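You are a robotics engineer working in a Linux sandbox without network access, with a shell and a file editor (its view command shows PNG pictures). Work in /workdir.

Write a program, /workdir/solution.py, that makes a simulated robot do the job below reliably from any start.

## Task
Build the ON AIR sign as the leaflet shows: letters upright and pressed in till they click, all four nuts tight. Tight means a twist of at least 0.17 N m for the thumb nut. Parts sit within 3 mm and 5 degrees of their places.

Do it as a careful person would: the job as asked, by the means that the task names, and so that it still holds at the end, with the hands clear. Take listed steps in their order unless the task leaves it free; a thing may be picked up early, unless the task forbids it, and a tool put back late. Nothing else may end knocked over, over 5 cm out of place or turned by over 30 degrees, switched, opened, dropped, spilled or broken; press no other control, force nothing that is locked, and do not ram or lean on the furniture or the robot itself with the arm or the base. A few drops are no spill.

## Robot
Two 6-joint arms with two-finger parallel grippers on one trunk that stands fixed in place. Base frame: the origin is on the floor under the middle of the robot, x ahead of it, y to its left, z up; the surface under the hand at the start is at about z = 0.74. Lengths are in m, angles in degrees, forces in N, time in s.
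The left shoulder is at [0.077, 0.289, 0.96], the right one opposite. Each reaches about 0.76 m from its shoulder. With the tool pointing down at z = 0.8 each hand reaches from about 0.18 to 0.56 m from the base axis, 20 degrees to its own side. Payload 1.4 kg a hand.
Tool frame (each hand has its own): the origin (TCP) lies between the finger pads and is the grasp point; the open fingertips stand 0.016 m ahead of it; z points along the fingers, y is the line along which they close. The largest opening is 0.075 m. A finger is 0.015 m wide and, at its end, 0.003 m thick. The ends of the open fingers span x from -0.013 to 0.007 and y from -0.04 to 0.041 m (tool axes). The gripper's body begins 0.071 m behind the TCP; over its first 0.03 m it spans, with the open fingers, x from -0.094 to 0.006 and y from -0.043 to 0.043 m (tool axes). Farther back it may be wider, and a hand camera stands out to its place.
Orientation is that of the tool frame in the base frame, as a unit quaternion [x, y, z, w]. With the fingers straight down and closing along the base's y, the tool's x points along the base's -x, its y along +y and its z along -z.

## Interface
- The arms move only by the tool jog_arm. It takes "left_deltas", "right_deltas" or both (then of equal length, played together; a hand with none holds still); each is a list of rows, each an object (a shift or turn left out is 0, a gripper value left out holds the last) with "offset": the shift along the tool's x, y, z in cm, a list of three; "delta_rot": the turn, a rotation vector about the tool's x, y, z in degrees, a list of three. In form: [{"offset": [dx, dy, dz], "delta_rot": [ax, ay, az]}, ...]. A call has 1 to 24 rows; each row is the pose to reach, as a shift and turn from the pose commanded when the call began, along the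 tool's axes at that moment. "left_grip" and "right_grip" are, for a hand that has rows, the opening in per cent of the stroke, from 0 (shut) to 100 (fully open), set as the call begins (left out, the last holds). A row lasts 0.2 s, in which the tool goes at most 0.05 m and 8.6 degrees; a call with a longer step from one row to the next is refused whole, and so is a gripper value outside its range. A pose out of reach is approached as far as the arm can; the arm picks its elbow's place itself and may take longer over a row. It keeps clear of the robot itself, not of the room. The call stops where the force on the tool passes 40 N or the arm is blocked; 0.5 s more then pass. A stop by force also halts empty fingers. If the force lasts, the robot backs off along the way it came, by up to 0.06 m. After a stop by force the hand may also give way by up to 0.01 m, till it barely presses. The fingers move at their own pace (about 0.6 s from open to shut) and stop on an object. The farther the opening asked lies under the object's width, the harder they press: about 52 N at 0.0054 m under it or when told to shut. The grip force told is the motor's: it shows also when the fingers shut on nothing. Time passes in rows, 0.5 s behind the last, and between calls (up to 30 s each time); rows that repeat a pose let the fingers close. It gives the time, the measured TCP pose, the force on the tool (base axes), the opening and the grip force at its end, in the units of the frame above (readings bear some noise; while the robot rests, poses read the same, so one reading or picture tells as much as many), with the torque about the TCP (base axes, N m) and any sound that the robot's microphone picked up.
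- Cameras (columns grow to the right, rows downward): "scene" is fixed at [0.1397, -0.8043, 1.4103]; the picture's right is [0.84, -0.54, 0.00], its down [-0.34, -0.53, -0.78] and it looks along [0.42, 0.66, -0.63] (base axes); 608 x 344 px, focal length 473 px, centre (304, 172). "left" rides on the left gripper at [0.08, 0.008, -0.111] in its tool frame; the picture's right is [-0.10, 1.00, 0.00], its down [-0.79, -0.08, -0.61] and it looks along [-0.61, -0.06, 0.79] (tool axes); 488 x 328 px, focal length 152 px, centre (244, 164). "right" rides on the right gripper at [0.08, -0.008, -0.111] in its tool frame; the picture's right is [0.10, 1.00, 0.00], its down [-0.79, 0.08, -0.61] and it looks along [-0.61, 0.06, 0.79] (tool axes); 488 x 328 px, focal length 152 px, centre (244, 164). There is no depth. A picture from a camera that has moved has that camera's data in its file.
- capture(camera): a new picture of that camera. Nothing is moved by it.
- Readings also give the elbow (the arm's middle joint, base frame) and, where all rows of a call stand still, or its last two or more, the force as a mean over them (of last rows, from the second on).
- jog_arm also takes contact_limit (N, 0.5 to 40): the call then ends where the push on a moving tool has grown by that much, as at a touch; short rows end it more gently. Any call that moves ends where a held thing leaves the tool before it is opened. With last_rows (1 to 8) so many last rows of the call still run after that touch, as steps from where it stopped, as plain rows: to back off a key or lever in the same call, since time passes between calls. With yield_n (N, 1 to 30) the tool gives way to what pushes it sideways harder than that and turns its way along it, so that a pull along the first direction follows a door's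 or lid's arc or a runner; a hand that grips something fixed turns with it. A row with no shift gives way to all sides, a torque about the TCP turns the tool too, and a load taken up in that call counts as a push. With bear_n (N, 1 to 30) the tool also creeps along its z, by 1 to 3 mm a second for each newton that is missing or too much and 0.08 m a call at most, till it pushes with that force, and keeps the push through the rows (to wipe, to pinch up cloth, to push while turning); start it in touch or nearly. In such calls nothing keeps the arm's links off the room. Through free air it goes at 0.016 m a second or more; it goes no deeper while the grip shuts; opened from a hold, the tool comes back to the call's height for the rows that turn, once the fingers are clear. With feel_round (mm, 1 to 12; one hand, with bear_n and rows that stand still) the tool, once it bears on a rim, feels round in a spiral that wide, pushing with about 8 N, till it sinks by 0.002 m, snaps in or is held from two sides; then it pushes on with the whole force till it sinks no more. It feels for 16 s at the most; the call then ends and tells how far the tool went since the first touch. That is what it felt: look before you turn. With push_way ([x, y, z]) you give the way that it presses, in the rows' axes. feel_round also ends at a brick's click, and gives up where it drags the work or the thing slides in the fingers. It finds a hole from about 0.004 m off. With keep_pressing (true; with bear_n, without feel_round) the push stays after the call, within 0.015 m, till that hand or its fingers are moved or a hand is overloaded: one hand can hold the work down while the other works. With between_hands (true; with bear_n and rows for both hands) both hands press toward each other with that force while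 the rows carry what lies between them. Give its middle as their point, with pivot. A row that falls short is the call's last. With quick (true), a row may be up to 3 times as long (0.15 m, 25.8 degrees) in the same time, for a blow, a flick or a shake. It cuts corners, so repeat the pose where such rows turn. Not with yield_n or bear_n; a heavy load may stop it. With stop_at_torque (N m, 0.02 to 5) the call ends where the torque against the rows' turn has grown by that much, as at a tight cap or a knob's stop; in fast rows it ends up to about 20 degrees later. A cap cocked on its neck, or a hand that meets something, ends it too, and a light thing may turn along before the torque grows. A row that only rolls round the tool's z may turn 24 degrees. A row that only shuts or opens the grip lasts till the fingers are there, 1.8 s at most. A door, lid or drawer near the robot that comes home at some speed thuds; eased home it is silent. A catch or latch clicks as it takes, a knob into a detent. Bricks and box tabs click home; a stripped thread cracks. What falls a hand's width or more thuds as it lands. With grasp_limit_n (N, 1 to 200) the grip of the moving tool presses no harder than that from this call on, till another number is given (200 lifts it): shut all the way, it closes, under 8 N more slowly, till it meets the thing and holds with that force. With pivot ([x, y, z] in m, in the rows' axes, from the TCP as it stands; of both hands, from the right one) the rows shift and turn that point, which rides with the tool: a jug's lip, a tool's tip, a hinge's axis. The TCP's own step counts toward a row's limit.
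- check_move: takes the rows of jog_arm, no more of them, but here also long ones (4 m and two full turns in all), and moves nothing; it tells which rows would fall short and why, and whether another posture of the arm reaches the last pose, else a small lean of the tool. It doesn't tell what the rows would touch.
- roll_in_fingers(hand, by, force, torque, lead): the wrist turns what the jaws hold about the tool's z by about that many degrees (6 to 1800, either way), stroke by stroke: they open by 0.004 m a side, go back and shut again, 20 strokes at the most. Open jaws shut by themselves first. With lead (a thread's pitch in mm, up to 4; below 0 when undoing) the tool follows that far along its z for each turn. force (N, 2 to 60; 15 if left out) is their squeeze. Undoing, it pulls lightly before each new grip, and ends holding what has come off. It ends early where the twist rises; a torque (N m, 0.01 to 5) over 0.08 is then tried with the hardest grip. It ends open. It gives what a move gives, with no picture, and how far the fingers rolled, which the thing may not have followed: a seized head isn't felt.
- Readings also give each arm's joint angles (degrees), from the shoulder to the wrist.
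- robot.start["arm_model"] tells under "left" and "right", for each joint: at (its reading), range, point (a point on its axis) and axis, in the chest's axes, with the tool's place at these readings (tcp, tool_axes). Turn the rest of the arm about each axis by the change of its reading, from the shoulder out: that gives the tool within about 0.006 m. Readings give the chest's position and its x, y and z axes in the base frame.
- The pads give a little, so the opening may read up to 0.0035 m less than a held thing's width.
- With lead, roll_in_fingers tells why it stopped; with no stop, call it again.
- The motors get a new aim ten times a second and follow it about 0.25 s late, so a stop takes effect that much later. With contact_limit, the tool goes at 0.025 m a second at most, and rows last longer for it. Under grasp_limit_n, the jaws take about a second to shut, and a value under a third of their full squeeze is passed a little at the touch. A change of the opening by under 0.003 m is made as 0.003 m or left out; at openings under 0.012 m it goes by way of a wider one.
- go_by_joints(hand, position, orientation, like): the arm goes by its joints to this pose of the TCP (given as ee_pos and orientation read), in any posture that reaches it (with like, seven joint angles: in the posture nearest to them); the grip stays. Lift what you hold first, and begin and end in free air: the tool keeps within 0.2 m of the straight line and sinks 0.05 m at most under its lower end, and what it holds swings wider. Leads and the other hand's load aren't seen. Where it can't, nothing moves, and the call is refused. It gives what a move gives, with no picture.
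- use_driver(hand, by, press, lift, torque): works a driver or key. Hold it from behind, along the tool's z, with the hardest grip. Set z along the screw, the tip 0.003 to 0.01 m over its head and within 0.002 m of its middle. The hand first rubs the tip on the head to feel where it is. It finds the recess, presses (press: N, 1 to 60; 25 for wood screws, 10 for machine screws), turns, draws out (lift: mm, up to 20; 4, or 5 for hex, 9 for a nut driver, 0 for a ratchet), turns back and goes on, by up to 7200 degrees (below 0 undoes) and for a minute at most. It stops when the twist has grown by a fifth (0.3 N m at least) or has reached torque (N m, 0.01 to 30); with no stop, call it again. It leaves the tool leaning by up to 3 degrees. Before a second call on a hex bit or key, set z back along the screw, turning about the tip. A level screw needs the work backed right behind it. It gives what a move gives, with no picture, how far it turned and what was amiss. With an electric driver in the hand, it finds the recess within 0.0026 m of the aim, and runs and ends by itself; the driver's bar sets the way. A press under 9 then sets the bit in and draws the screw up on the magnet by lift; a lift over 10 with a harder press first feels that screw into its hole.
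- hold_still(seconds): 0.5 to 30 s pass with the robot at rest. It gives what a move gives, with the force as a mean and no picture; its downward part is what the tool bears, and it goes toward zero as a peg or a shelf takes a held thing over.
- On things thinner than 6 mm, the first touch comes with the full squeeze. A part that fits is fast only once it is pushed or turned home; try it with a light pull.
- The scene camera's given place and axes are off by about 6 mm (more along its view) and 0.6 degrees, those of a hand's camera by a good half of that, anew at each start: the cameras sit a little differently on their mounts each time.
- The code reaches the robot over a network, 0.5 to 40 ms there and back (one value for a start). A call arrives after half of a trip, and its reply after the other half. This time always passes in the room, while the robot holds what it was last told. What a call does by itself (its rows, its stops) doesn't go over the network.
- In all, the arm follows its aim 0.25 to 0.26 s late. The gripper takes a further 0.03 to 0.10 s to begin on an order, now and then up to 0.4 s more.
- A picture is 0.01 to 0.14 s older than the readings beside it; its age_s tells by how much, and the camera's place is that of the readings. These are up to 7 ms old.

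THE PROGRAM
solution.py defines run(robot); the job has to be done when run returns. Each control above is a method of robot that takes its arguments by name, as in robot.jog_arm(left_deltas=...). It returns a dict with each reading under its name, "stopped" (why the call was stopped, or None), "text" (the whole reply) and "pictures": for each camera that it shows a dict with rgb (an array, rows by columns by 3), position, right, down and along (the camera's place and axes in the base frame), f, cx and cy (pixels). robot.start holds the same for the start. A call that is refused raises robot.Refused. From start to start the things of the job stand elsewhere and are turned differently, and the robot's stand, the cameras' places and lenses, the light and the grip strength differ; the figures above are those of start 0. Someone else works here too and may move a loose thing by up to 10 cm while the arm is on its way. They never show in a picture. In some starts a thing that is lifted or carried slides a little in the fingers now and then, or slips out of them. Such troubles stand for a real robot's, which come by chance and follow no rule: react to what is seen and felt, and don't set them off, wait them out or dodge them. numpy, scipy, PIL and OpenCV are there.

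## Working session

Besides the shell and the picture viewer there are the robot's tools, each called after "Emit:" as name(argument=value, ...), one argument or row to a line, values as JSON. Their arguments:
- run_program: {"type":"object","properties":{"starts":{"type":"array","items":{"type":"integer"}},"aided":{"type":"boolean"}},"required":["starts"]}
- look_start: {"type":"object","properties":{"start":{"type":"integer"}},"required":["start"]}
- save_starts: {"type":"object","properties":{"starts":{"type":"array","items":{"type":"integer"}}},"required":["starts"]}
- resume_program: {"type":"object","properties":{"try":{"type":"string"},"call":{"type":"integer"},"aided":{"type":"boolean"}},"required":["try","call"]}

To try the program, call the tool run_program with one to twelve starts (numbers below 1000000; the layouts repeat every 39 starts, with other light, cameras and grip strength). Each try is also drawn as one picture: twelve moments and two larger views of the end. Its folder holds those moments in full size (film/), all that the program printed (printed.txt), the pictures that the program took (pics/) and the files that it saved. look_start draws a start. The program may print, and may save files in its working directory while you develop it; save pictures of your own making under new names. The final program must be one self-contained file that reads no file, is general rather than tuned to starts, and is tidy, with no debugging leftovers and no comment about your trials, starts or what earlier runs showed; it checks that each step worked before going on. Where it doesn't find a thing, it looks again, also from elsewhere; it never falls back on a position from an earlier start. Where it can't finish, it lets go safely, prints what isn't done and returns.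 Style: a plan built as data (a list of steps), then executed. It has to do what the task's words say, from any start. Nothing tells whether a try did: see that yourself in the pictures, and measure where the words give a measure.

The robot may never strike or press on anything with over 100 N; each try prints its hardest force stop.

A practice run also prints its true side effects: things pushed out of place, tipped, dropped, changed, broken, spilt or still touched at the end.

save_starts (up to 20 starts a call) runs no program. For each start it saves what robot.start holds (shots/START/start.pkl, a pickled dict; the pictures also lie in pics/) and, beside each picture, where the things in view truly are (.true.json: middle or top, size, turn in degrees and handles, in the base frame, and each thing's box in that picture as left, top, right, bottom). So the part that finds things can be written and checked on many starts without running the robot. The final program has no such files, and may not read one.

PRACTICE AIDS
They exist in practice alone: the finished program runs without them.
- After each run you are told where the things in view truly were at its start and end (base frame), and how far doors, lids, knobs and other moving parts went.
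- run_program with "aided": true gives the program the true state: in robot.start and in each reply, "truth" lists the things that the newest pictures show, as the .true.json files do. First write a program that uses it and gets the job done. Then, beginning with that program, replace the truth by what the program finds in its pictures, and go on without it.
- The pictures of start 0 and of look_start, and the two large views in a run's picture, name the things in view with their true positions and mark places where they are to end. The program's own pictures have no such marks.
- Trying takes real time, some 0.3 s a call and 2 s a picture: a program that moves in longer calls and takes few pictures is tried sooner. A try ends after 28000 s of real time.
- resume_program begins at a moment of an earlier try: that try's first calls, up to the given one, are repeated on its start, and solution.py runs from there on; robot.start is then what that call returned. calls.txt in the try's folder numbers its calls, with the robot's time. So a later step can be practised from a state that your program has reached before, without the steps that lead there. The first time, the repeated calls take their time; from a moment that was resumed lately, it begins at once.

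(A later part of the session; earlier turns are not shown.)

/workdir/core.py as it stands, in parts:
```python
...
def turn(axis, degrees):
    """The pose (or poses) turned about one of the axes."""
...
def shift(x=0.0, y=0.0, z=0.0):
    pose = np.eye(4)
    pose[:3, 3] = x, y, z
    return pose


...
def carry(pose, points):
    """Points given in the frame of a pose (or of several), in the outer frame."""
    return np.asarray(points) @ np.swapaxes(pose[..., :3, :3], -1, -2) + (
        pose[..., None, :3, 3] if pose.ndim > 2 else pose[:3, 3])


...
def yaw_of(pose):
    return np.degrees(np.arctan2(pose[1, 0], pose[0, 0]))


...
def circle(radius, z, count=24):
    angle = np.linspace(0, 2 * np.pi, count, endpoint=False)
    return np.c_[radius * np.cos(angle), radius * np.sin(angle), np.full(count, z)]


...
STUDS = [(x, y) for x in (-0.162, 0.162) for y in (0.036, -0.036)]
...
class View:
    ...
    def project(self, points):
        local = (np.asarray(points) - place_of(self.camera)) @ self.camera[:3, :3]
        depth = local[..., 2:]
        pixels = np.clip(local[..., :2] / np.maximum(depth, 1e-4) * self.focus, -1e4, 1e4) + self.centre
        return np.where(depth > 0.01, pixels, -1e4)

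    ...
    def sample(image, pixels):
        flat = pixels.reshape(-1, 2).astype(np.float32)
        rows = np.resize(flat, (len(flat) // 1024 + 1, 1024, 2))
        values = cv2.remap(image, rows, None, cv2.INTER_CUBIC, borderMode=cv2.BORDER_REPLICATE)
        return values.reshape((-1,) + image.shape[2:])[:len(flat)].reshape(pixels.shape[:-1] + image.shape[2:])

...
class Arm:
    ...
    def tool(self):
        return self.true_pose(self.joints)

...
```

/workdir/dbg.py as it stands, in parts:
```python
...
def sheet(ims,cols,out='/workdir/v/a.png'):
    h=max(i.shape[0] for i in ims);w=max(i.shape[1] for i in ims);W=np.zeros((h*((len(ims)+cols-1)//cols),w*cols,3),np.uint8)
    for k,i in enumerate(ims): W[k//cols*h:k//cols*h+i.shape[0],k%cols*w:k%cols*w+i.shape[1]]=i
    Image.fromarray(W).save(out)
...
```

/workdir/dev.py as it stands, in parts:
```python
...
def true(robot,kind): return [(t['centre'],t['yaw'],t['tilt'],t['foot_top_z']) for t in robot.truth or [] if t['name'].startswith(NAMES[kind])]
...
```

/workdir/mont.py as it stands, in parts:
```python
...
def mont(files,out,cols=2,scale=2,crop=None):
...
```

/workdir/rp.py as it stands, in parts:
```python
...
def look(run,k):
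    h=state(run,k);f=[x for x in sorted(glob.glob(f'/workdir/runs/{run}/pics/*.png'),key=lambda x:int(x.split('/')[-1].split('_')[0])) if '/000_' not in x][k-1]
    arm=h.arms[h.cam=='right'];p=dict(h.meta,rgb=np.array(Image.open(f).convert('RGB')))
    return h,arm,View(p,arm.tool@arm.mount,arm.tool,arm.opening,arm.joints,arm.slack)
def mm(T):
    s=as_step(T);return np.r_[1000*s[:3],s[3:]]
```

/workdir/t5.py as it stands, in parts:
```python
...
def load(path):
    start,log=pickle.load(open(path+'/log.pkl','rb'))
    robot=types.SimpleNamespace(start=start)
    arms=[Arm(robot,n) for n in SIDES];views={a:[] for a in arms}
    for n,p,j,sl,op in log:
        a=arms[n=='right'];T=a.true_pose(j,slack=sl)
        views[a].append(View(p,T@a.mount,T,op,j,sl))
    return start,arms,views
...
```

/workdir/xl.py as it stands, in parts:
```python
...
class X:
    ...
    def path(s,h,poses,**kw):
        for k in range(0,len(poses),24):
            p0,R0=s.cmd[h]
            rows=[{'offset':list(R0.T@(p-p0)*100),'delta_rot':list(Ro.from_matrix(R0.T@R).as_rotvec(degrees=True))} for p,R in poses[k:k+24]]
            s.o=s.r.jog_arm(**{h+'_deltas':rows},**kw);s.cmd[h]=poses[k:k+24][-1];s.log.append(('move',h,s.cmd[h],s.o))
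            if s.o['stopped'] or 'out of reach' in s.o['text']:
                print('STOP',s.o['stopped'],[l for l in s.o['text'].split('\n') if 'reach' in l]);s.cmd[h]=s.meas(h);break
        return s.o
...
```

```bash
cd /workdir; cat src/g_cover.py src/h_steps.py; echo ------; cat dev.py xc.py x7.py x3.py sim.py rp.py lg.sh build.py pic.py
```

```text
# ---------------------------------------------------------------------------------------------
# The cover: pinched by its top edge, leant on the far studs, let down on a finger, nudged home
# ---------------------------------------------------------------------------------------------

COVER_BITE = 0.008
COVER_OPENING = 0.036
COVER_ON_STUDS = STUD_TOP + COVER_THICKNESS / 2
COVER_RIM = along(np.array([COVER[i] for i in (1, 3, 7, 5, 1)]), 0.02)[0]


def cover_holds():
    """Tool poses on the cover's top edge that keep the hand's body off it, and how much each strains the pinch."""
    poses, costs = [], []
    for x, slant, flip in itertools.product(np.arange(-0.12, 0.121, 0.02), range(-80, 81, 10), (0, 180)):
        pose = shift(x, COVER[-1, 1] - COVER_BITE) @ turn(Z, slant) @ turn(X, 90) @ turn(Z, flip)
        balls = carry(pose, HAND_BALLS[:, :3])
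        if (norm((np.abs(balls) - COVER[-1]).clip(0)) - HAND_BALLS[:, 3]).min() > 0.004:
            poses.append(pose)
            costs.append((x / 0.04) ** 2 + abs(slant) / 40)
    return np.array(poses), np.array(costs)


def facing(pose):
    """A pose, or its twin, with the y axis pointing away from the robot."""
    return pose @ turn(Z, 180 * (pose[0, 1] < 0))


def leaning_cover(case, tilt):
    """The cover's pose with its far holes over the far studs and its top edge raised toward the robot."""
    far = STUDS[0][1]
    return facing(case) @ shift(0, far, STUD_TOP) @ turn(X, -tilt) @ shift(0, -far, COVER_THICKNESS / 2) @ turn(X, 180)


def cover_way(hands):
    """The arm, its pose on the standing cover, its hold, and the cover's tilt when it is laid down."""
    bench, (holds, hold_costs), ways = hands.bench, cover_holds(), []
    standing, edge = facing(bench.stand) @ COVER_IN_STAND, shift(y=COVER[-1, 1] - COVER_BITE)
    leans, tilts = np.array([0, 4, 8, 12, 16, 20, 25, 30]), np.array([8, 12, 16, 20, 24, 28, 32])
    for arm in hands.arms:
        def costs_at(covers, raised):
            tools = covers[:, None] @ holds
            joints = arm.joints_for(tools)
            costs = strain(joints) + 0.5 * strain(arm.joints_for(raised @ tools))
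            reached = np.isfinite(costs)
            if reached.any():
                gaps = hands.gaps(arm, joints[reached], COVER_OPENING, "cover")
                costs[reached] += np.where(gaps > 0.003, 200 * (0.012 - gaps).clip(0), np.inf)
            return costs

        pinched = standing @ edge @ turn(X, leans) @ inverse(edge)
        take = costs_at(pinched, shift(-0.008, 0, 0.03)) + (leans[:, None] / 6) ** 1.5
        lay = costs_at(np.array([leaning_cover(bench.case, tilt) for tilt in tilts]), shift(-0.02)) + (tilts[:, None] / 16) ** 3
        costs = take.min(axis=0) + lay.min(axis=0) + hold_costs
        best = costs.argmin()
        ways.append((costs[best], arm, pinched[take[:, best].argmin()] @ holds[best], holds[best], tilts[lay[:, best].argmin()]))
    cost, *way = min(ways, key=lambda way: way[0])
    if not np.isfinite(cost):
        raise Setback("the cover cannot be reached")
    return way


# ---------------------------------------------------------------------------------------------
# The steps of the leaflet
# ---------------------------------------------------------------------------------------------

def fit_letter(hands, letter):
    """Sets a tile into its pocket and presses it until it clicks."""
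    arm, seat = hands.fetch(letter, shift(POCKETS[letter], 0, POCKET_FLOOR), holds_of(letter))
    place = hands.lower(arm, seat, CASE_TOP - POCKET_FLOOR)
    start, clicked = arm.joints, False
    for force in (10, 15, 20, 25, 30, 35, 40):
        arm.send([start + arm.give_under(np.array([0, 0, -force]), place_of(place))], rest=2)
        clicked = "snap" in arm.reply["text"] or "click" in arm.reply["text"]
        if clicked or arm.reply["stopped"]:
            break
    arm.send([start])
    hands.release(arm)
    if not clicked:
        raise Setback(f"the {letter} has not clicked")
    hands.bench.fitted.append((letter, seat))


def fit_sleeve(hands, stud):
    """Slides a sleeve down a stud."""
    arm, seat = hands.fetch("sleeve", shift(*STUDS[stud], CASE_TOP), holds_of("sleeve"))
    place = hands.lower(arm, seat, STUD_TOP - CASE_TOP)
    arm.glide(shift(z=place[2, 3] + 0.002 - (arm.tool @ arm.load.pose)[2, 3]) @ arm.tool)
    hands.release(arm)
    hands.bench.fitted.append(("sleeve", seat))
------
import pickle,time,os,sys,traceback
np.set_printoptions(precision=2,suppress=True,linewidth=220)
LOG=open('log.txt','w');os.makedirs('ck',exist_ok=True)
def say(*a):
    print(*a,file=LOG,flush=True)
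class Spy:
    """counts calls, logs replies"""
    def __init__(s,robot): s.r=robot;s.n=0;s.shots=0;s.hands=None;s.start=robot.start;s.Refused=robot.Refused;s.truth=robot.start.get('truth')
    def __getattr__(s,k):
        if k.startswith('__') or k=='r': raise AttributeError(k)
        f=getattr(s.r,k)
        def g(**kw):
            r=f(**kw);s.n+=1
            if r.get('truth'): s.truth=r['truth']
            t=r['text']
            if k!='capture':
                h=kw.get('hand') or ('left' if 'left_deltas' in kw else 'right')
                o={a:b for a,b in kw.items() if 'deltas' not in a and a not in('hand','push_way')}
                head=' | '.join(l for l in t.split('\n') if not l.startswith(('time_s','left_','right_','chest ','stops so far','left joints allow','right joints allow')))
                say(f'  #{s.n} {r["time_s"]:.1f} {k[:4]} {h[0]} n={len(kw.get(h+"_deltas",[]))}',o or '',1000*np.array(r[h+'_ee_pos']),'F',r.get(h+'_mean force',r[h+'_wrist_force']),'w',r[h+'_gripper_width'],*(['T',r[h+'_ft_torque']] if k!='jog_arm' or 'stop_at_torque' in kw else []),head[:400])
            else:
                s.shots+=1;say(f'  #{s.n} capture {s.shots}')
                if s.hands: s.hands.cam=kw['camera'];s.hands.meta={k:v for k,v in r['pictures'][kw['camera']].items() if k!='rgb'};save(s.hands,s.shots,True)
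            return r
        return g
def save(h,tag,quiet=False):
    r=h.robot;h.robot=None
    for a in h.arms: a.robot=None
    class P(pickle.Pickler):
        def persistent_id(s,o): return o.__name__ if isinstance(o,type) and globals().get(o.__name__) is o and o.__module__==Hands.__module__ else None
    with open(f'ck/{tag}.pkl','wb') as f: P(f).dump((r.n,h))
    if not quiet: say('CHECKPOINT',tag,r.n)
    h.robot=r
    for a in h.arms: a.robot=r
def restore(robot,path):
    import pickle as pk
    class U(pk.Unpickler):
        def persistent_load(s,n): return globals()[n]
    n,h=U(open(path,'rb')).load();robot.n=n;h.robot=robot
    for a in h.arms: a.robot=robot
    robot.hands=h
    return h
def mm(T): 
    s=as_step(T);return np.r_[1000*s[:3],s[3:]]
NAMES=dict(zip('ONAIR',['red','orange','yellow','green','blue']))|{'sleeve':'spacer','nut':'thumb','case':'sign case','cover':'clear cover'}
def true(robot,kind): return [(t['centre'],t['yaw'],t['tilt'],t['foot_top_z']) for t in robot.truth or [] if t['name'].startswith(NAMES[kind])]
def traced(cls,name,show):
    f=getattr(cls,name)
    def g(*a,**k):
        t=time.time();r=f(*a,**k)
        try: say(name.upper(),show(r,*a),'(%.1fs)'%(time.time()-t))
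        except Exception as e: say(name,'show failed',repr(e))
        return r
    setattr(cls,name,g)
def _way(r,h,part,*a): return (part.kind,place_of(part.pose)[:2],round(float(r[0]),1))+((r[1].name,r[2].pitch,r[2].width,place_of(r[3])[:2]) if r[1] else ())
traced(Hands,'relay_way',_way)
def _look(r,h,arm):
    o=[] if r[1] is h.bench.case else ['case',mm(inverse(h.bench.case)@r[1])[[0,1,2,5]]]
    if arm.load:
        T=arm.tool@arm.load.pose;o+=['held',arm.load.kind,1000*place_of(arm.load.pose),'in case',mm(inverse(r[1])@T)[:3],'lean %.1f'%lean_of(T)]
        tr=true(h.robot,arm.load.kind);tc=true(h.robot,'case')
        if tr and tc:
            C=shift(*tc[0][0][:2],TABLE)@turn(Z,yaw_of(r[1]));t=min(tr,key=lambda t:norm(np.array(t[0])-place_of(T)))
            o+=['true',1000*carry(inverse(C),[*t[0][:2],t[3][0]]),t[2]]
    return ' '.join(map(str,o))
traced(Hands,'look',_look)
traced(Hands,'pick',lambda r,h,arm,part,hold:(arm.name,part.kind,hold.pitch,hold.width,mm(hold.pose@arm.load.pose)))
traced(Hands,'touch_down',lambda r,h,arm,tool:'rise %.1f'%(1000*(carry(arm.tool,FINGER_FACE)[:,2].min()+GIVE_PER_NEWTON*arm.force[2]-TABLE)))
traced(Hands,'lower',lambda r,h,arm,seat,lip:mm(inverse(r)@arm.tool@arm.load.pose))
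traced(Hands,'drag_way',lambda r,h,part:(part.kind,place_of(part.pose)[:2])+((r[0].name,'tilt %.0f'%(180-lean_of(r[1])),1000*r[2][:2]) if r else ()))
def ctrue(robot,h):
    c=true(robot,'case');t=true(robot,'cover');st=[(x['centre'],x['yaw'],x['tilt']) for x in robot.truth if x['name']=='cover stand']
    if t: say('   TRUE cover',t[0],'case',c[0][:2] if c else '', st)
def cover_test(robot,h):
    b=h.bench
    arm,tool,hold,tilt=cover_way(h);ob=h.other(arm);say(arm.name,mm(hold),tilt)
    h.travel(arm,h.hover(arm,tool,.045),COVER_OPENING)
    h.look(arm);ctrue(robot,h)
    arm.follow(way_up(arm,arm.joints_for(tool),tool[2,3]+.045)[::-1]);say(1000*arm.miss(tool))
    arm.grip(0,200);arm.load=Load('cover',inverse(hold),.005);b.cover_in_stand=False
    arm.picture();ctrue(robot,h)
    arm.glide(shift(-.008,0,.03)@tool);arm.picture();ctrue(robot,h)
    goal=leaning_cover(b.case,tilt)@hold
    h.go(arm,arm.joints_for(shift(z=.025)@goal));arm.glide(shift(z=.015)@goal)
    j,q=h.viewpoint(ob,carry(arm.tool@arm.load.pose,COVER_RIM));h.travel(ob,j);ob.picture();ctrue(robot,h);say('believed',1000*place_of(arm.tool@arm.load.pose),lean_of(arm.tool@arm.load.pose))
    save(h,'hover')
    for z in (.006,0,-.003):
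        arm.glide(shift(z=z)@goal,rest=2);ob.picture();ctrue(robot,h);say('believed',1000*place_of(arm.tool@arm.load.pose),lean_of(arm.tool@arm.load.pose))
    save(h,'lean')
    # let down
    contact=carry(inverse(hold),(hold[0,3],COVER[-1,1],COVER_THICKNESS/2))
    flat=carry(leaning_cover(b.case,0),(hold[0,3],COVER[-1,1],COVER_THICKNESS/2))
    opening=.06;moved=contact+(0,np.sign(contact[1])*(opening-.005)/2,0)
    end=shift(*(flat-carry(goal,moved)))@goal;say(mm(end)-mm(goal))
    for k in (1,2,3):
        arm.follow(arm.line(between(goal,end,3)[k-1]),opening=.005+(opening-.005)*k/3);ob.picture();ctrue(robot,h)
    arm.load=None
    arm.glide(shift(z=-.008)@end);ob.picture();ctrue(robot,h)
    away=-facing(b.case)[:3,1]
    arm.glide(shift(*(.03*away))@shift(z=-.004)@end);ob.picture();ctrue(robot,h)
    save(h,'laid')
def run(robot):
    robot=Spy(robot);h=restore(robot,'/workdir/runs/034_start4/ck/end.pkl');cover_test(robot,h)
def tryit(h,f,*a):
    for k in range(3):
        try: return f(h,*a)
        except Setback as e:
            say('SETBACK',e);arm=h.active
            if arm.load and arm.opening>.01: raise
            arm.load=None
            arm.follow(way_up(arm,arm.joints,.87));h.bench.see_parts(h.look(arm)[0])
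    raise Setback('x')
def run(robot):
    robot=Spy(robot);h=restore(robot,'/workdir/runs/026_start4/ck/N.pkl');b=h.bench
    for L in 'AIR': tryit(h,fit_letter,L);save(h,L)
    for i in range(4): tryit(h,fit_sleeve,i);save(h,f's{i}')
    h.rest();save(h,'end')
"""offline Hands from a true layout"""
from core import *
from lay import layout
import types
np.set_printoptions(precision=1,suppress=True,linewidth=220)
NAMES=dict(zip('ONAIR',['red letter tile','orange letter tile','yellow letter tile','green letter tile','blue letter tile']))|{'sleeve':'spacer sleeve','nut':'thumb nut'}
def P(t): return shift(*t['centre'][:2],TABLE)@turn(Z,t['yaw'])
def hands(s):
    st={}
    for n in SIDES: st|={n+'_orientation':[0,1,0,0],n+'_ee_pos':[.3,.3*SIDES[n],.95],n+'_gripper_width':.075,n+'_wrist_force':[0,0,0]}
    h=Hands(types.SimpleNamespace(start=st));b=h.bench;L=layout(s)
    for a in h.arms: a.joints=lookout(a,*LOOKOUTS[0])
    b.case=P(L['sign case'][0]);b.stand=P(L['clear cover'][0])
    b.loose=[Part(k,P(t),1,2) for k,n in NAMES.items() for t in L[n]]
    b.depth=max([p.pose[0,3] for p in b.loose]+[carry(b.stand,COVER)[:,0].max()])
    b.bare=np.mgrid[.2:.7:.02,-.55:.55:.02].reshape(2,-1).T
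    return h
def before_cover(h):
    b=h.bench;b.loose=[p for p in b.loose if p.kind=='nut']
    b.fitted=[(k,shift(x,0,POCKET_FLOOR)) for k,x in POCKETS.items()]+[('sleeve',shift(*xy,CASE_TOP)) for xy in STUDS]
    return h
"""replay: h,arm,view=look(run,k)"""
import pickle,glob,core,dbg,numpy as np,cv2
from core import *
from PIL import Image
class U(pickle.Unpickler):
    def persistent_load(s,n): return getattr(core,n)
def state(run,tag): return U(open(f'/workdir/runs/{run}/ck/{tag}.pkl','rb')).load()[1]
def look(run,k):
    h=state(run,k);f=[x for x in sorted(glob.glob(f'/workdir/runs/{run}/pics/*.png'),key=lambda x:int(x.split('/')[-1].split('_')[0])) if '/000_' not in x][k-1]
    arm=h.arms[h.cam=='right'];p=dict(h.meta,rgb=np.array(Image.open(f).convert('RGB')))
    return h,arm,View(p,arm.tool@arm.mount,arm.tool,arm.opening,arm.joints,arm.slack)
def mm(T):
    s=as_step(T);return np.r_[1000*s[:3],s[3:]]
#!/bin/bash
# lg.sh [run] : the log without plain moves
R=${1:-$(ls -d runs/* | tail -1)}; [ -d "$R" ] || R=$(ls -d runs/$1* | tail -1)
grep -v "capture\|w 0\.[0-9]* $" $R/log.txt | cut -c1-${2:-230}; grep -v "^  File \"<\|runpy" $R/printed.txt | tail -${3:-6}
import glob,sys
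src=''.join(open(f).read() for f in sorted(glob.glob('/workdir/src/*.py')))
open('/workdir/core.py','w').write(src)
if len(sys.argv)>1:
    open('/workdir/solution.py','w').write(src+(''.join('\n\n'+open(f).read() for f in sys.argv[1:]) if sys.argv[1]!='final' else ''))
"""pic.py run k1 k2 ... -> v/a.png"""
import sys,glob,mont
run=sys.argv[1];fs=[x for x in sorted(glob.glob(f'/workdir/runs/{run}/pics/*.png'),key=lambda x:int(x.split('/')[-1].split('_')[0])) if '/000_' not in x]
ks=[int(k) for k in sys.argv[2:] if ',' not in k];crop=[tuple(map(int,k.split(','))) for k in sys.argv[2:] if ',' in k]
mont.mont([fs[k-1 if k>0 else k] for k in ks],'/workdir/v/a.png',2 if len(ks)<=4 else 3,(1.3 if len(ks)<=4 else 1) if not crop else 440/(crop[0][2]-crop[0][0]),crop[0] if crop else None)
```

```bash
cd /workdir; ls runs | tail -5; ./lg.sh 035 260; ls runs/035_start4 runs/035_start4/pics runs/035_start4/ck; cat mont.py dbg.py lay.py
```

```text
031_start4
032_start4
033_start4
034_start4
035_start4
left [ -20.     46.      0.    -10.68  122.05 -122.05] 24
LOOK case [-0.12  0.12  0.28  0.11] (0.6s)
   TRUE cover ([0.481, 0.023, 0.802], -88.0, 90, [0.748, 0.856]) case ([0.37, 0.048, 0.768], -90.0) [([0.481, 0.023, 0.752], -88.0, 0)]
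[1.51 0.97]
   TRUE cover ([0.482, 0.023, 0.802], -88.0, 89, [0.748, 0.856]) case ([0.37, 0.048, 0.768], -90.0) [([0.481, 0.023, 0.752], -88.0, 0)]
   TRUE cover ([0.472, 0.027, 0.822], -88.0, 89, [0.765, 0.879]) case ([0.37, 0.048, 0.768], -90.0) [([0.472, 0.024, 0.752], -88.0, 0)]
   TRUE cover ([0.375, 0.041, 0.831], -90.0, 156, [0.806, 0.856]) case ([0.37, 0.048, 0.768], -90.0) [([0.472, 0.024, 0.752], -88.0, 0)]
believed [377.92  43.43 829.65] 156.04861593027994
CHECKPOINT hover 368
   TRUE cover ([0.373, 0.045, 0.82], -90.0, 156, [0.796, 0.844]) case ([0.37, 0.048, 0.768], -90.0) [([0.472, 0.024, 0.752], -88.0, 0)]
believed [376.26  48.8  818.53] 155.85702187769627
   TRUE cover ([0.375, 0.041, 0.817], -89.0, 156, [0.79, 0.844]) case ([0.37, 0.048, 0.768], -90.0) [([0.472, 0.024, 0.752], -88.0, 0)]
believed [377.73  43.81 816.1 ] 156.18991203055936
   TRUE cover ([0.374, 0.042, 0.814], -90.0, 157, [0.79, 0.838]) case ([0.37, 0.048, 0.768], -90.0) [([0.472, 0.024, 0.752], -88.0, 0)]
believed [378.18  45.55 812.51] 156.20258711651366
CHECKPOINT lean 374
[  3.4    0.04 -11.48   0.     0.     0.  ]
   TRUE cover ([0.375, 0.042, 0.81], -90.0, 162, [0.791, 0.829]) case ([0.37, 0.048, 0.768], -90.0) [([0.472, 0.024, 0.752], -88.0, 0)]
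   TRUE cover ([0.376, 0.041, 0.804], -90.0, 171, [0.794, 0.815]) case ([0.37, 0.048, 0.768], -90.0) [([0.472, 0.024, 0.752], -88.0, 0)]
   TRUE cover ([0.375, 0.042, 0.799], -90.0, 180, [0.797, 0.802]) case ([0.37, 0.048, 0.768], -90.0) [([0.472, 0.024, 0.752], -88.0, 0)]
   TRUE cover ([0.375, 0.042, 0.799], -90.0, 180, [0.797, 0.802]) case ([0.37, 0.048, 0.768], -90.0) [([0.472, 0.024, 0.752], -88.0, 0)]
  #383 528.2 jog_ l n=5  [316.4  57.1 823.5] F [-0.1, -0.9, -1.3] w 0.0598 left hand out of reach, approached as far as the arm can: row 3 (row 3: the arm would meet the robot's body; short by 0.004 m and 0.0 degrees)
   TRUE cover ([0.375, 0.042, 0.799], -90.0, 180, [0.797, 0.802]) case ([0.37, 0.048, 0.768], -90.0) [([0.472, 0.024, 0.752], -88.0, 0)]
CHECKPOINT laid 384
runs/035_start4:
calls.txt
ck
film
film.png
log.txt
pics
printed.txt
solution.py

runs/035_start4/ck:
1.pkl
10.pkl
11.pkl
12.pkl
2.pkl
3.pkl
4.pkl
5.pkl
6.pkl
7.pkl
8.pkl
9.pkl
hover.pkl
laid.pkl
lean.pkl

runs/035_start4/pics:
407_left.json
407_left.png
410_left.json
410_left.png
412_left.json
412_left.png
416_right.json
416_right.png
418_right.json
418_right.png
420_right.json
420_right.png
422_right.json
422_right.png
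424_right.json
424_right.png
426_right.json
426_right.png
428_right.json
428_right.png
430_right.json
430_right.png
432_right.json
432_right.png
import sys
from PIL import Image, ImageDraw
def mont(files,out,cols=2,scale=2,crop=None):
    ims=[]
    for f in files:
        im=Image.open(f).convert('RGB')
        if crop: im=im.crop(crop)
        im=im.resize((int(im.width*scale),int(im.height*scale)),Image.BICUBIC); ImageDraw.Draw(im).text((4,4),f.split('/')[-1],fill='yellow'); ims.append(im)
    w=max(i.width for i in ims);h=max(i.height for i in ims)
    W=Image.new('RGB',(w*cols,h*((len(ims)+cols-1)//cols)))
    for i,im in enumerate(ims): W.paste(im,((i%cols)*w,(i//cols)*h))
    W.save(out)
if __name__=='__main__':
    crop=tuple(map(int,sys.argv[4].split(','))) if sys.argv[4]!='-' else None
    mont(sys.argv[5:],sys.argv[1],int(sys.argv[2]),float(sys.argv[3]),crop)
import numpy as np, cv2, pickle
from PIL import Image
np.set_printoptions(precision=2,suppress=True,linewidth=200)
def overlay(core,view,pose,groups,reach=1.5,scale=4,crop=None,gamma=.7):
    im=cv2.resize((np.clip(view.rgb*.8,0,1)**gamma*255).astype(np.uint8),None,fx=scale,fy=scale,interpolation=cv2.INTER_CUBIC)
    allp=[]
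    for m in groups:
        P,n,t,f=core.measure(view,pose,m,reach)
        if not len(P): continue
        u=view.project(core.carry(pose,P));e=t-(u*n).sum(1);allp.append(u)
        for a,b,ee,ff in zip(u,n,e,f):
            c=(0,255,0) if ff and abs(ee)<.8 else (255,0,0) if ff else (255,0,255)
            p=(a+.5)*scale-.5;cv2.circle(im,tuple(np.rint(p).astype(int)),1,c,-1)
    if crop and allp:
        c=(np.vstack(allp).min(0)+np.vstack(allp).max(0))/2*scale;im=cv2.getRectSubPix(im,crop,tuple(np.rint(c)))
    return im
def sheet(ims,cols,out='/workdir/v/a.png'):
    h=max(i.shape[0] for i in ims);w=max(i.shape[1] for i in ims);W=np.zeros((h*((len(ims)+cols-1)//cols),w*cols,3),np.uint8)
    for k,i in enumerate(ims): W[k//cols*h:k//cols*h+i.shape[0],k%cols*w:k%cols*w+i.shape[1]]=i
    Image.fromarray(W).save(out)
def spy(core):
    f=core.fit_pose;last={}
    def g(view,marks_at,start,cov,reaches=(4,2,1.5)):
        r=f(view,marks_at,start,cov,reaches);last.update(view=view,fit=r,groups=marks_at(r.pose,reaches[-1]));return r
    core.fit_pose=g
    return lambda **k: overlay(core,last['view'],last['fit'].pose,last['groups'],**k)
def campose(core,p): return core.frame(np.array([p['right'],p['down'],p['along']]).T,p['position'])
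import json,numpy as np
def layout(s):
    T={}
    for c in ['scene','left','right']:
        for t in json.load(open(f'/workdir/shots/{s}/pics/000_{c}.true.json'))['things']:
            T[(t['name'],tuple(t['centre']))]=t
    by={}
    for (n,c),t in T.items(): by.setdefault(n,[]).append(t)
    return by
if __name__=='__main__':
  B={'L':np.array([.06,.3]),'R':np.array([.06,-.3])}
  def rr(p): return np.linalg.norm(np.array(p[:2])-B['L']),np.linalg.norm(np.array(p[:2])-B['R'])
  f=lambda p:'%2.0f/%2.0f'%tuple(100*x for x in rr(p))
  m=lambda p:'%2.0f%s'%(100*min(rr(p)),'LR'[int(np.argmin(rr(p)))])
  for s in range(39):
    by=layout(s);c=by['sign case'][0];a=np.radians(c['yaw']);u=np.array([np.cos(a),np.sin(a)]);v=np.array([-u[1],u[0]]);C=np.array(c['centre'][:2])
    print('%2d'%s,'%4.0f'%c['yaw'],'pock',' '.join(f(C+u*x) for x in[-.117,-.067,.017,.067,.117]),'| stud',' '.join(m(C+u*x+v*y) for x in[-.163,.163] for y in[-.038,.038]),'| tile',' '.join(m(by[k+' letter tile'][0]['centre']) for k in['red','orange','yellow','green','blue']),'| slv',' '.join(m(t['centre']) for t in by['spacer sleeve']),'| nut',' '.join(m(t['centre']) for t in by['thumb nut']),'| cov',f(by['clear cover'][0]['centre']))
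```

```bash
cd /workdir; python3 pic.py 035_start4 4 7 10 12
```

```text
(no output)
```

View /workdir/v/a.png

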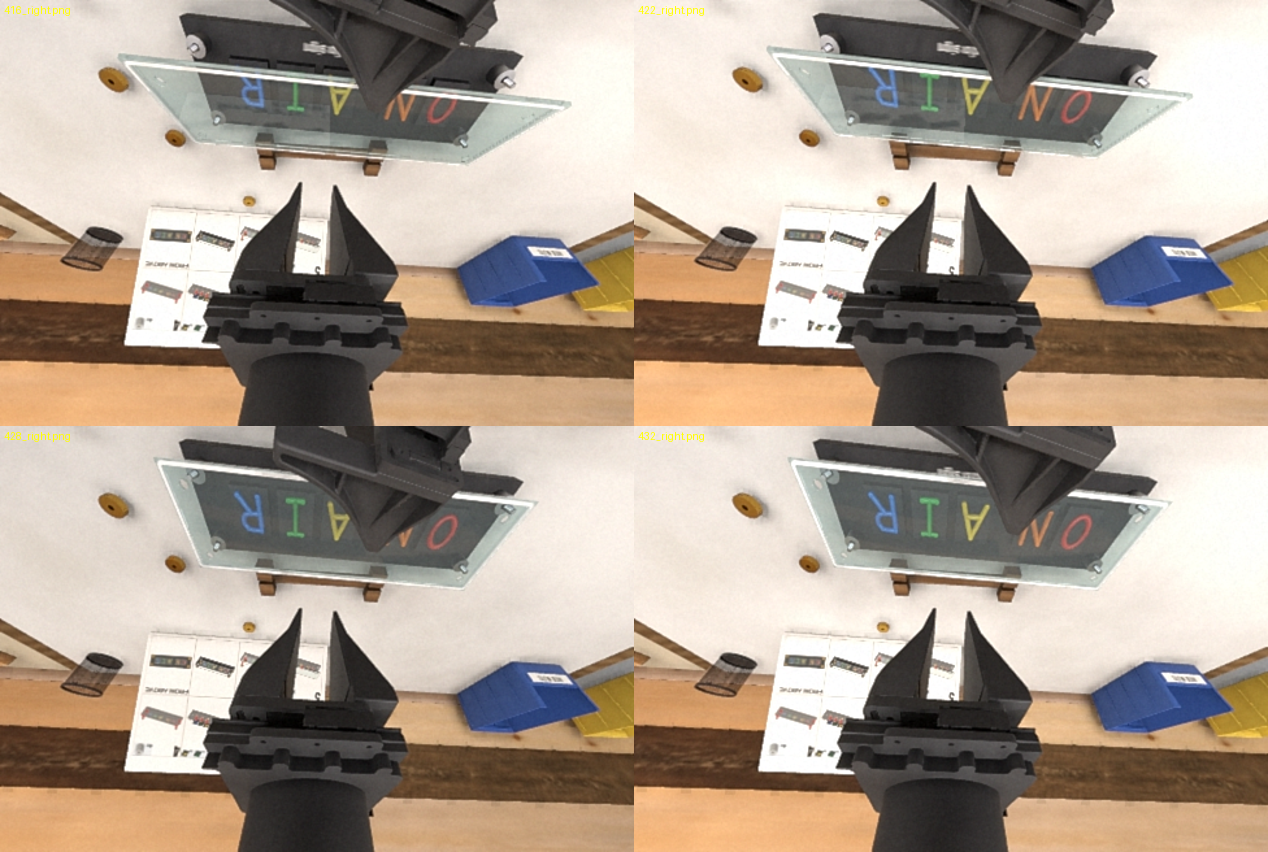

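```bash
cd /workdir; cat > z1.py <<'E'
from rp import *
import sys
ims=[]
for k in (4,12):
    h,arm,v=look('035_start4',k)
    im=(np.clip(v.rgb*.8,0,1)*255).astype(np.uint8)
    im=cv2.resize(im[0:140,80:450],None,fx=4,fy=4,interpolation=cv2.INTER_CUBIC);ims.append(im)
dbg.sheet(ims,1)
E
python3 z1.py
```

```text
(no output)
```

View /workdir/v/a.png

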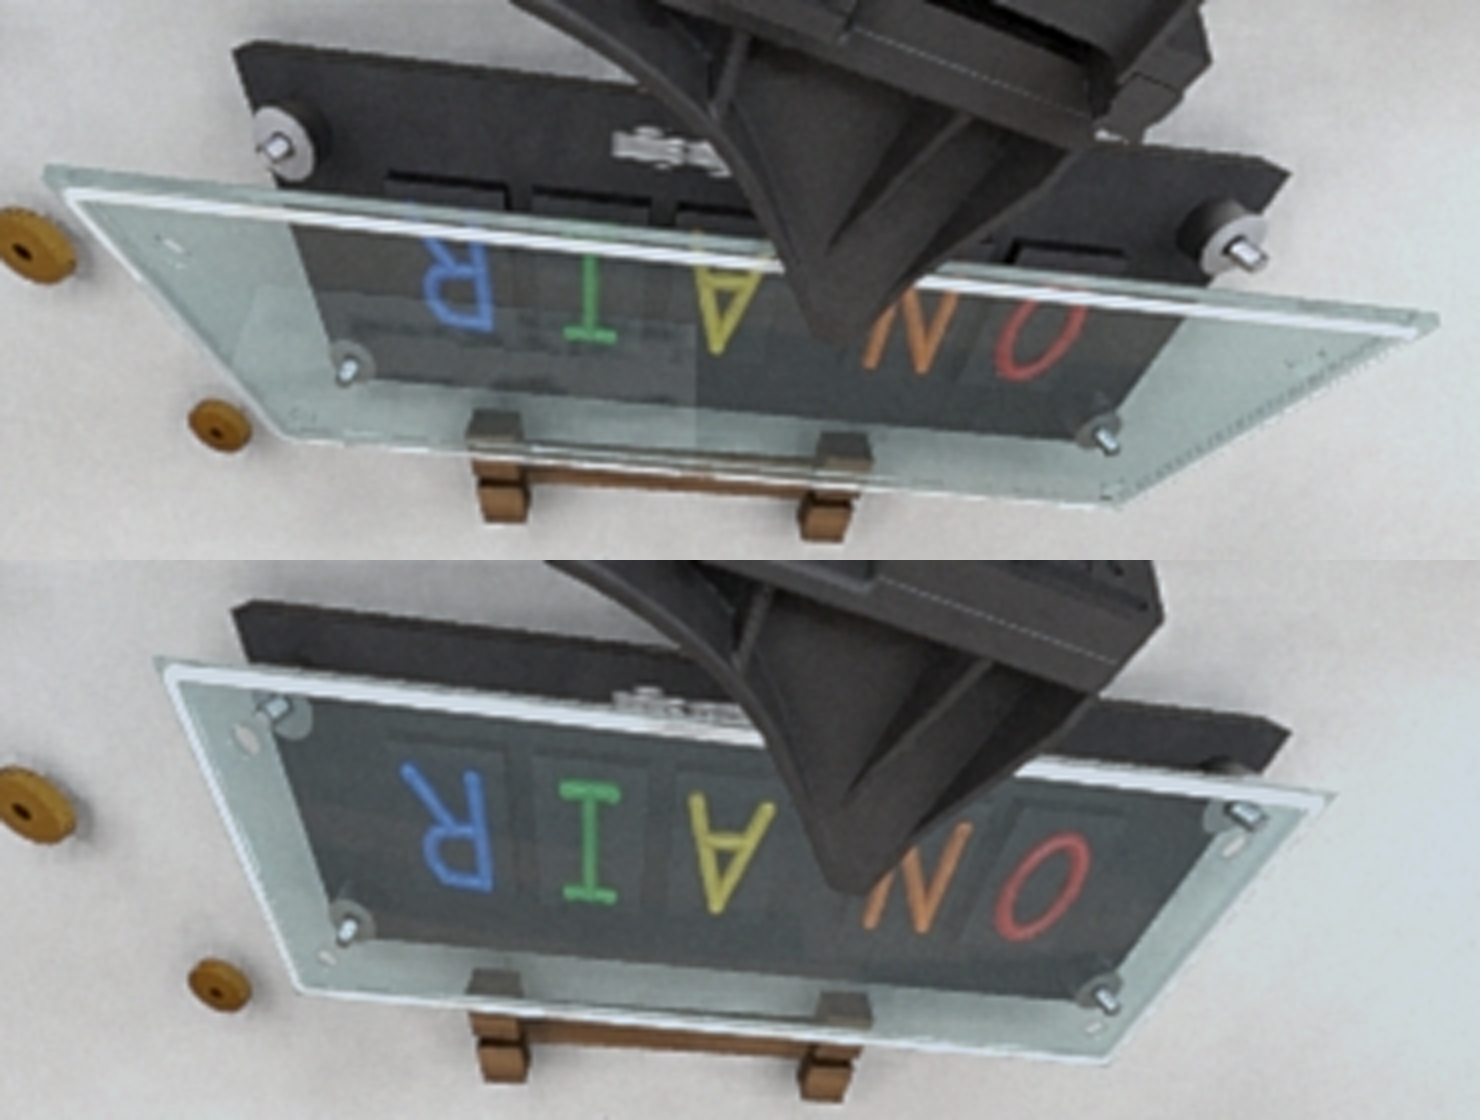

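```bash
cd /workdir; cat > z2.py <<'E'
from rp import *
h,arm,v=look('035_start4',12)
b=h.bench
print(mm(b.case))
C=shift(.375,.042,.7995)@turn(Z,yaw_of(b.case))
x,y=np.meshgrid(np.arange(-.195,.195,.00025),np.arange(.07,-.07,-.00025))
P=carry(C,np.stack([x,y,0*x],-1).reshape(-1,3));im=v.sample(v.rgb,v.project(P)).reshape(x.shape+(3,))
im=(np.clip(im*.8,0,1)*255).astype(np.uint8).copy()
f=lambda X,Y:(int((X+.195)/.00025),int((.07-Y)/.00025))
cv2.rectangle(im,f(-.18,.054),f(.18,-.054),(255,0,0),1)
for s in STUDS: cv2.circle(im,f(*s),16,(255,0,0),1)
import json
ims=[im]
# the standing cover as seen in a survey picture
h,arm,v=look('035_start4',4)
C=h.arms[0].tool@h.arms[0].load.pose;C[:3,3]=(.375,.041,.831)
P=carry(C,np.stack([x,y,0*x],-1).reshape(-1,3));im=v.sample(v.rgb,v.project(P)).reshape(x.shape+(3,))
im=(np.clip(im*.8,0,1)*255).astype(np.uint8).copy()
cv2.rectangle(im,f(-.18,.054),f(.18,-.054),(255,0,0),1)
for s in STUDS: cv2.circle(im,f(*s),16,(255,0,0),1)
dbg.sheet(ims+[im],1)
E
python3 z2.py
```

```text
[372.56  46.39 740.     0.     0.   -89.36]
```

View /workdir/v/a.png

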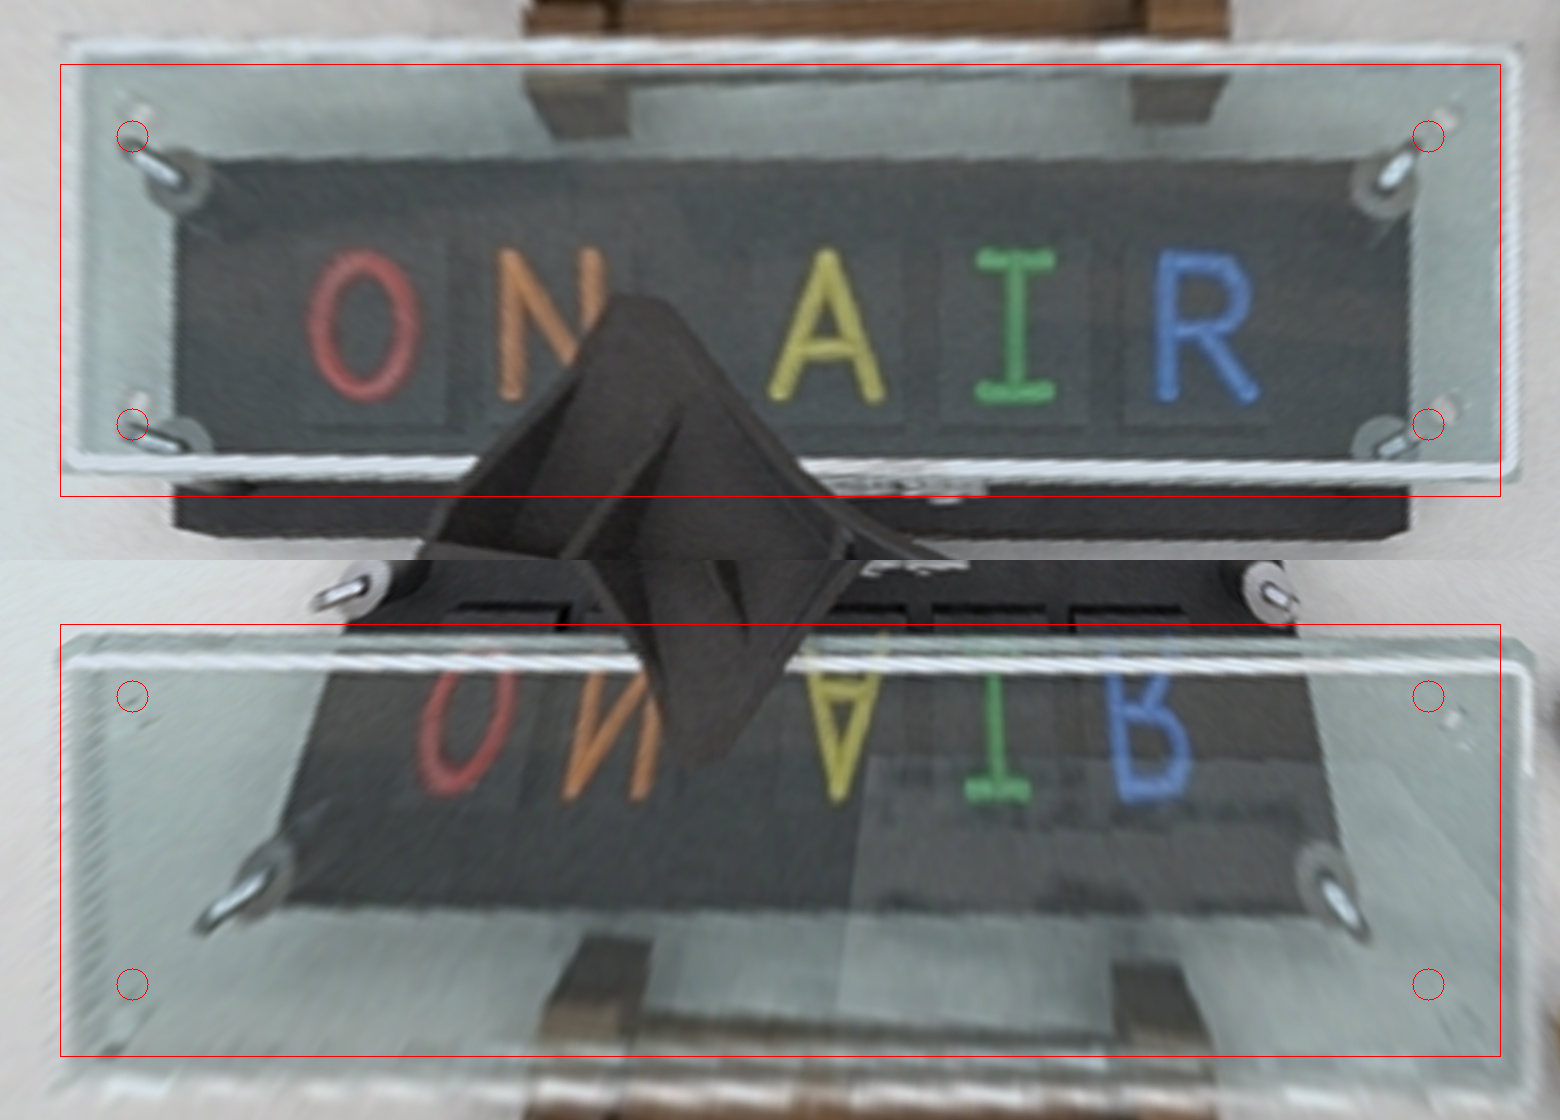

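```bash
cd /workdir; python3 - <<'E'
import json
for s in (0,4,1,6):
  for c in ['scene']:
    for t in json.load(open(f'shots/{s}/pics/000_{c}.true.json'))['things']:
        if 'cover' in t['name'] or 'case' in t['name']: print(s,t)
j=json.load(open('shots/0/pics/000_scene.true.json'));print([k for k in j]); print({k:v for k,v in j.items() if k!='things'})
E
python3 - <<'E'
import sys;sys.path.insert(0,'/workdir')
import mont,glob
fs=sorted(glob.glob('/workdir/runs/021_start4/pics/*.png'),key=lambda x:int(x.split('/')[-1].split('_')[0]))
fs=[f for f in fs if '/000_' not in f]
print(len(fs))
mont.mont([fs[i] for i in (2,3,4,5,11,12)],'/workdir/v/a.png',2,1.55)
E
```

```text
0 {'name': 'sign case', 'centre': [0.511, -0.101, 0.768], 'size': [0.36, 0.108, 0.057], 'yaw': -88.0, 'tilt': 0, 'foot_top_z': [0.74, 0.797], 'box': [215, 129, 346, 243]}
0 {'name': 'clear cover', 'centre': [0.622, -0.069, 0.802], 'size': [0.36, 0.108, 0.005], 'yaw': -88.0, 'tilt': 90, 'foot_top_z': [0.748, 0.856], 'box': [266, 84, 365, 199]}
0 {'name': 'cover stand', 'centre': [0.622, -0.069, 0.752], 'size': [0.204, 0.056, 0.024], 'yaw': -88.0, 'tilt': 0, 'foot_top_z': [0.74, 0.764], 'box': [276, 127, 347, 186]}
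4 {'name': 'sign case', 'centre': [0.37, 0.048, 0.768], 'size': [0.36, 0.108, 0.057], 'yaw': -90.0, 'tilt': 0, 'foot_top_z': [0.74, 0.797], 'box': [262, 146, 367, 249]}
4 {'name': 'clear cover', 'centre': [0.481, 0.023, 0.802], 'size': [0.36, 0.108, 0.005], 'yaw': -88.0, 'tilt': 90, 'foot_top_z': [0.748, 0.856], 'box': [303, 128, 393, 217]}
4 {'name': 'cover stand', 'centre': [0.481, 0.023, 0.752], 'size': [0.204, 0.056, 0.024], 'yaw': -88.0, 'tilt': 0, 'foot_top_z': [0.74, 0.764], 'box': [315, 151, 374, 207]}
1 {'name': 'sign case', 'centre': [0.38, 0.078, 0.768], 'size': [0.36, 0.108, 0.057], 'yaw': 91.0, 'tilt': 0, 'foot_top_z': [0.74, 0.797], 'box': [223, 130, 307, 220]}
1 {'name': 'clear cover', 'centre': [0.495, 0.132, 0.802], 'size': [0.36, 0.108, 0.005], 'yaw': -86.0, 'tilt': 90, 'foot_top_z': [0.748, 0.856], 'box': [280, 131, 323, 184]}
1 {'name': 'cover stand', 'centre': [0.495, 0.132, 0.752], 'size': [0.204, 0.056, 0.024], 'yaw': -86.0, 'tilt': 0, 'foot_top_z': [0.74, 0.764], 'box': [280, 134, 315, 173]}
6 {'name': 'sign case', 'centre': [0.453, -0.069, 0.768], 'size': [0.36, 0.108, 0.057], 'yaw': 90.0, 'tilt': 0, 'foot_top_z': [0.74, 0.797], 'box': [234, 163, 318, 265]}
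6 {'name': 'clear cover', 'centre': [0.651, 0.046, 0.802], 'size': [0.36, 0.108, 0.005], 'yaw': -87.0, 'tilt': 90, 'foot_top_z': [0.748, 0.856], 'box': [289, 110, 350, 204]}
6 {'name': 'cover stand', 'centre': [0.651, 0.046, 0.752], 'size': [0.204, 0.056, 0.024], 'yaw': -87.0, 'tilt': 0, 'foot_top_z': [0.74, 0.764], 'box': [294, 144, 342, 192]}
['time_s', 'things']
{'time_s': 0.0}
26
```

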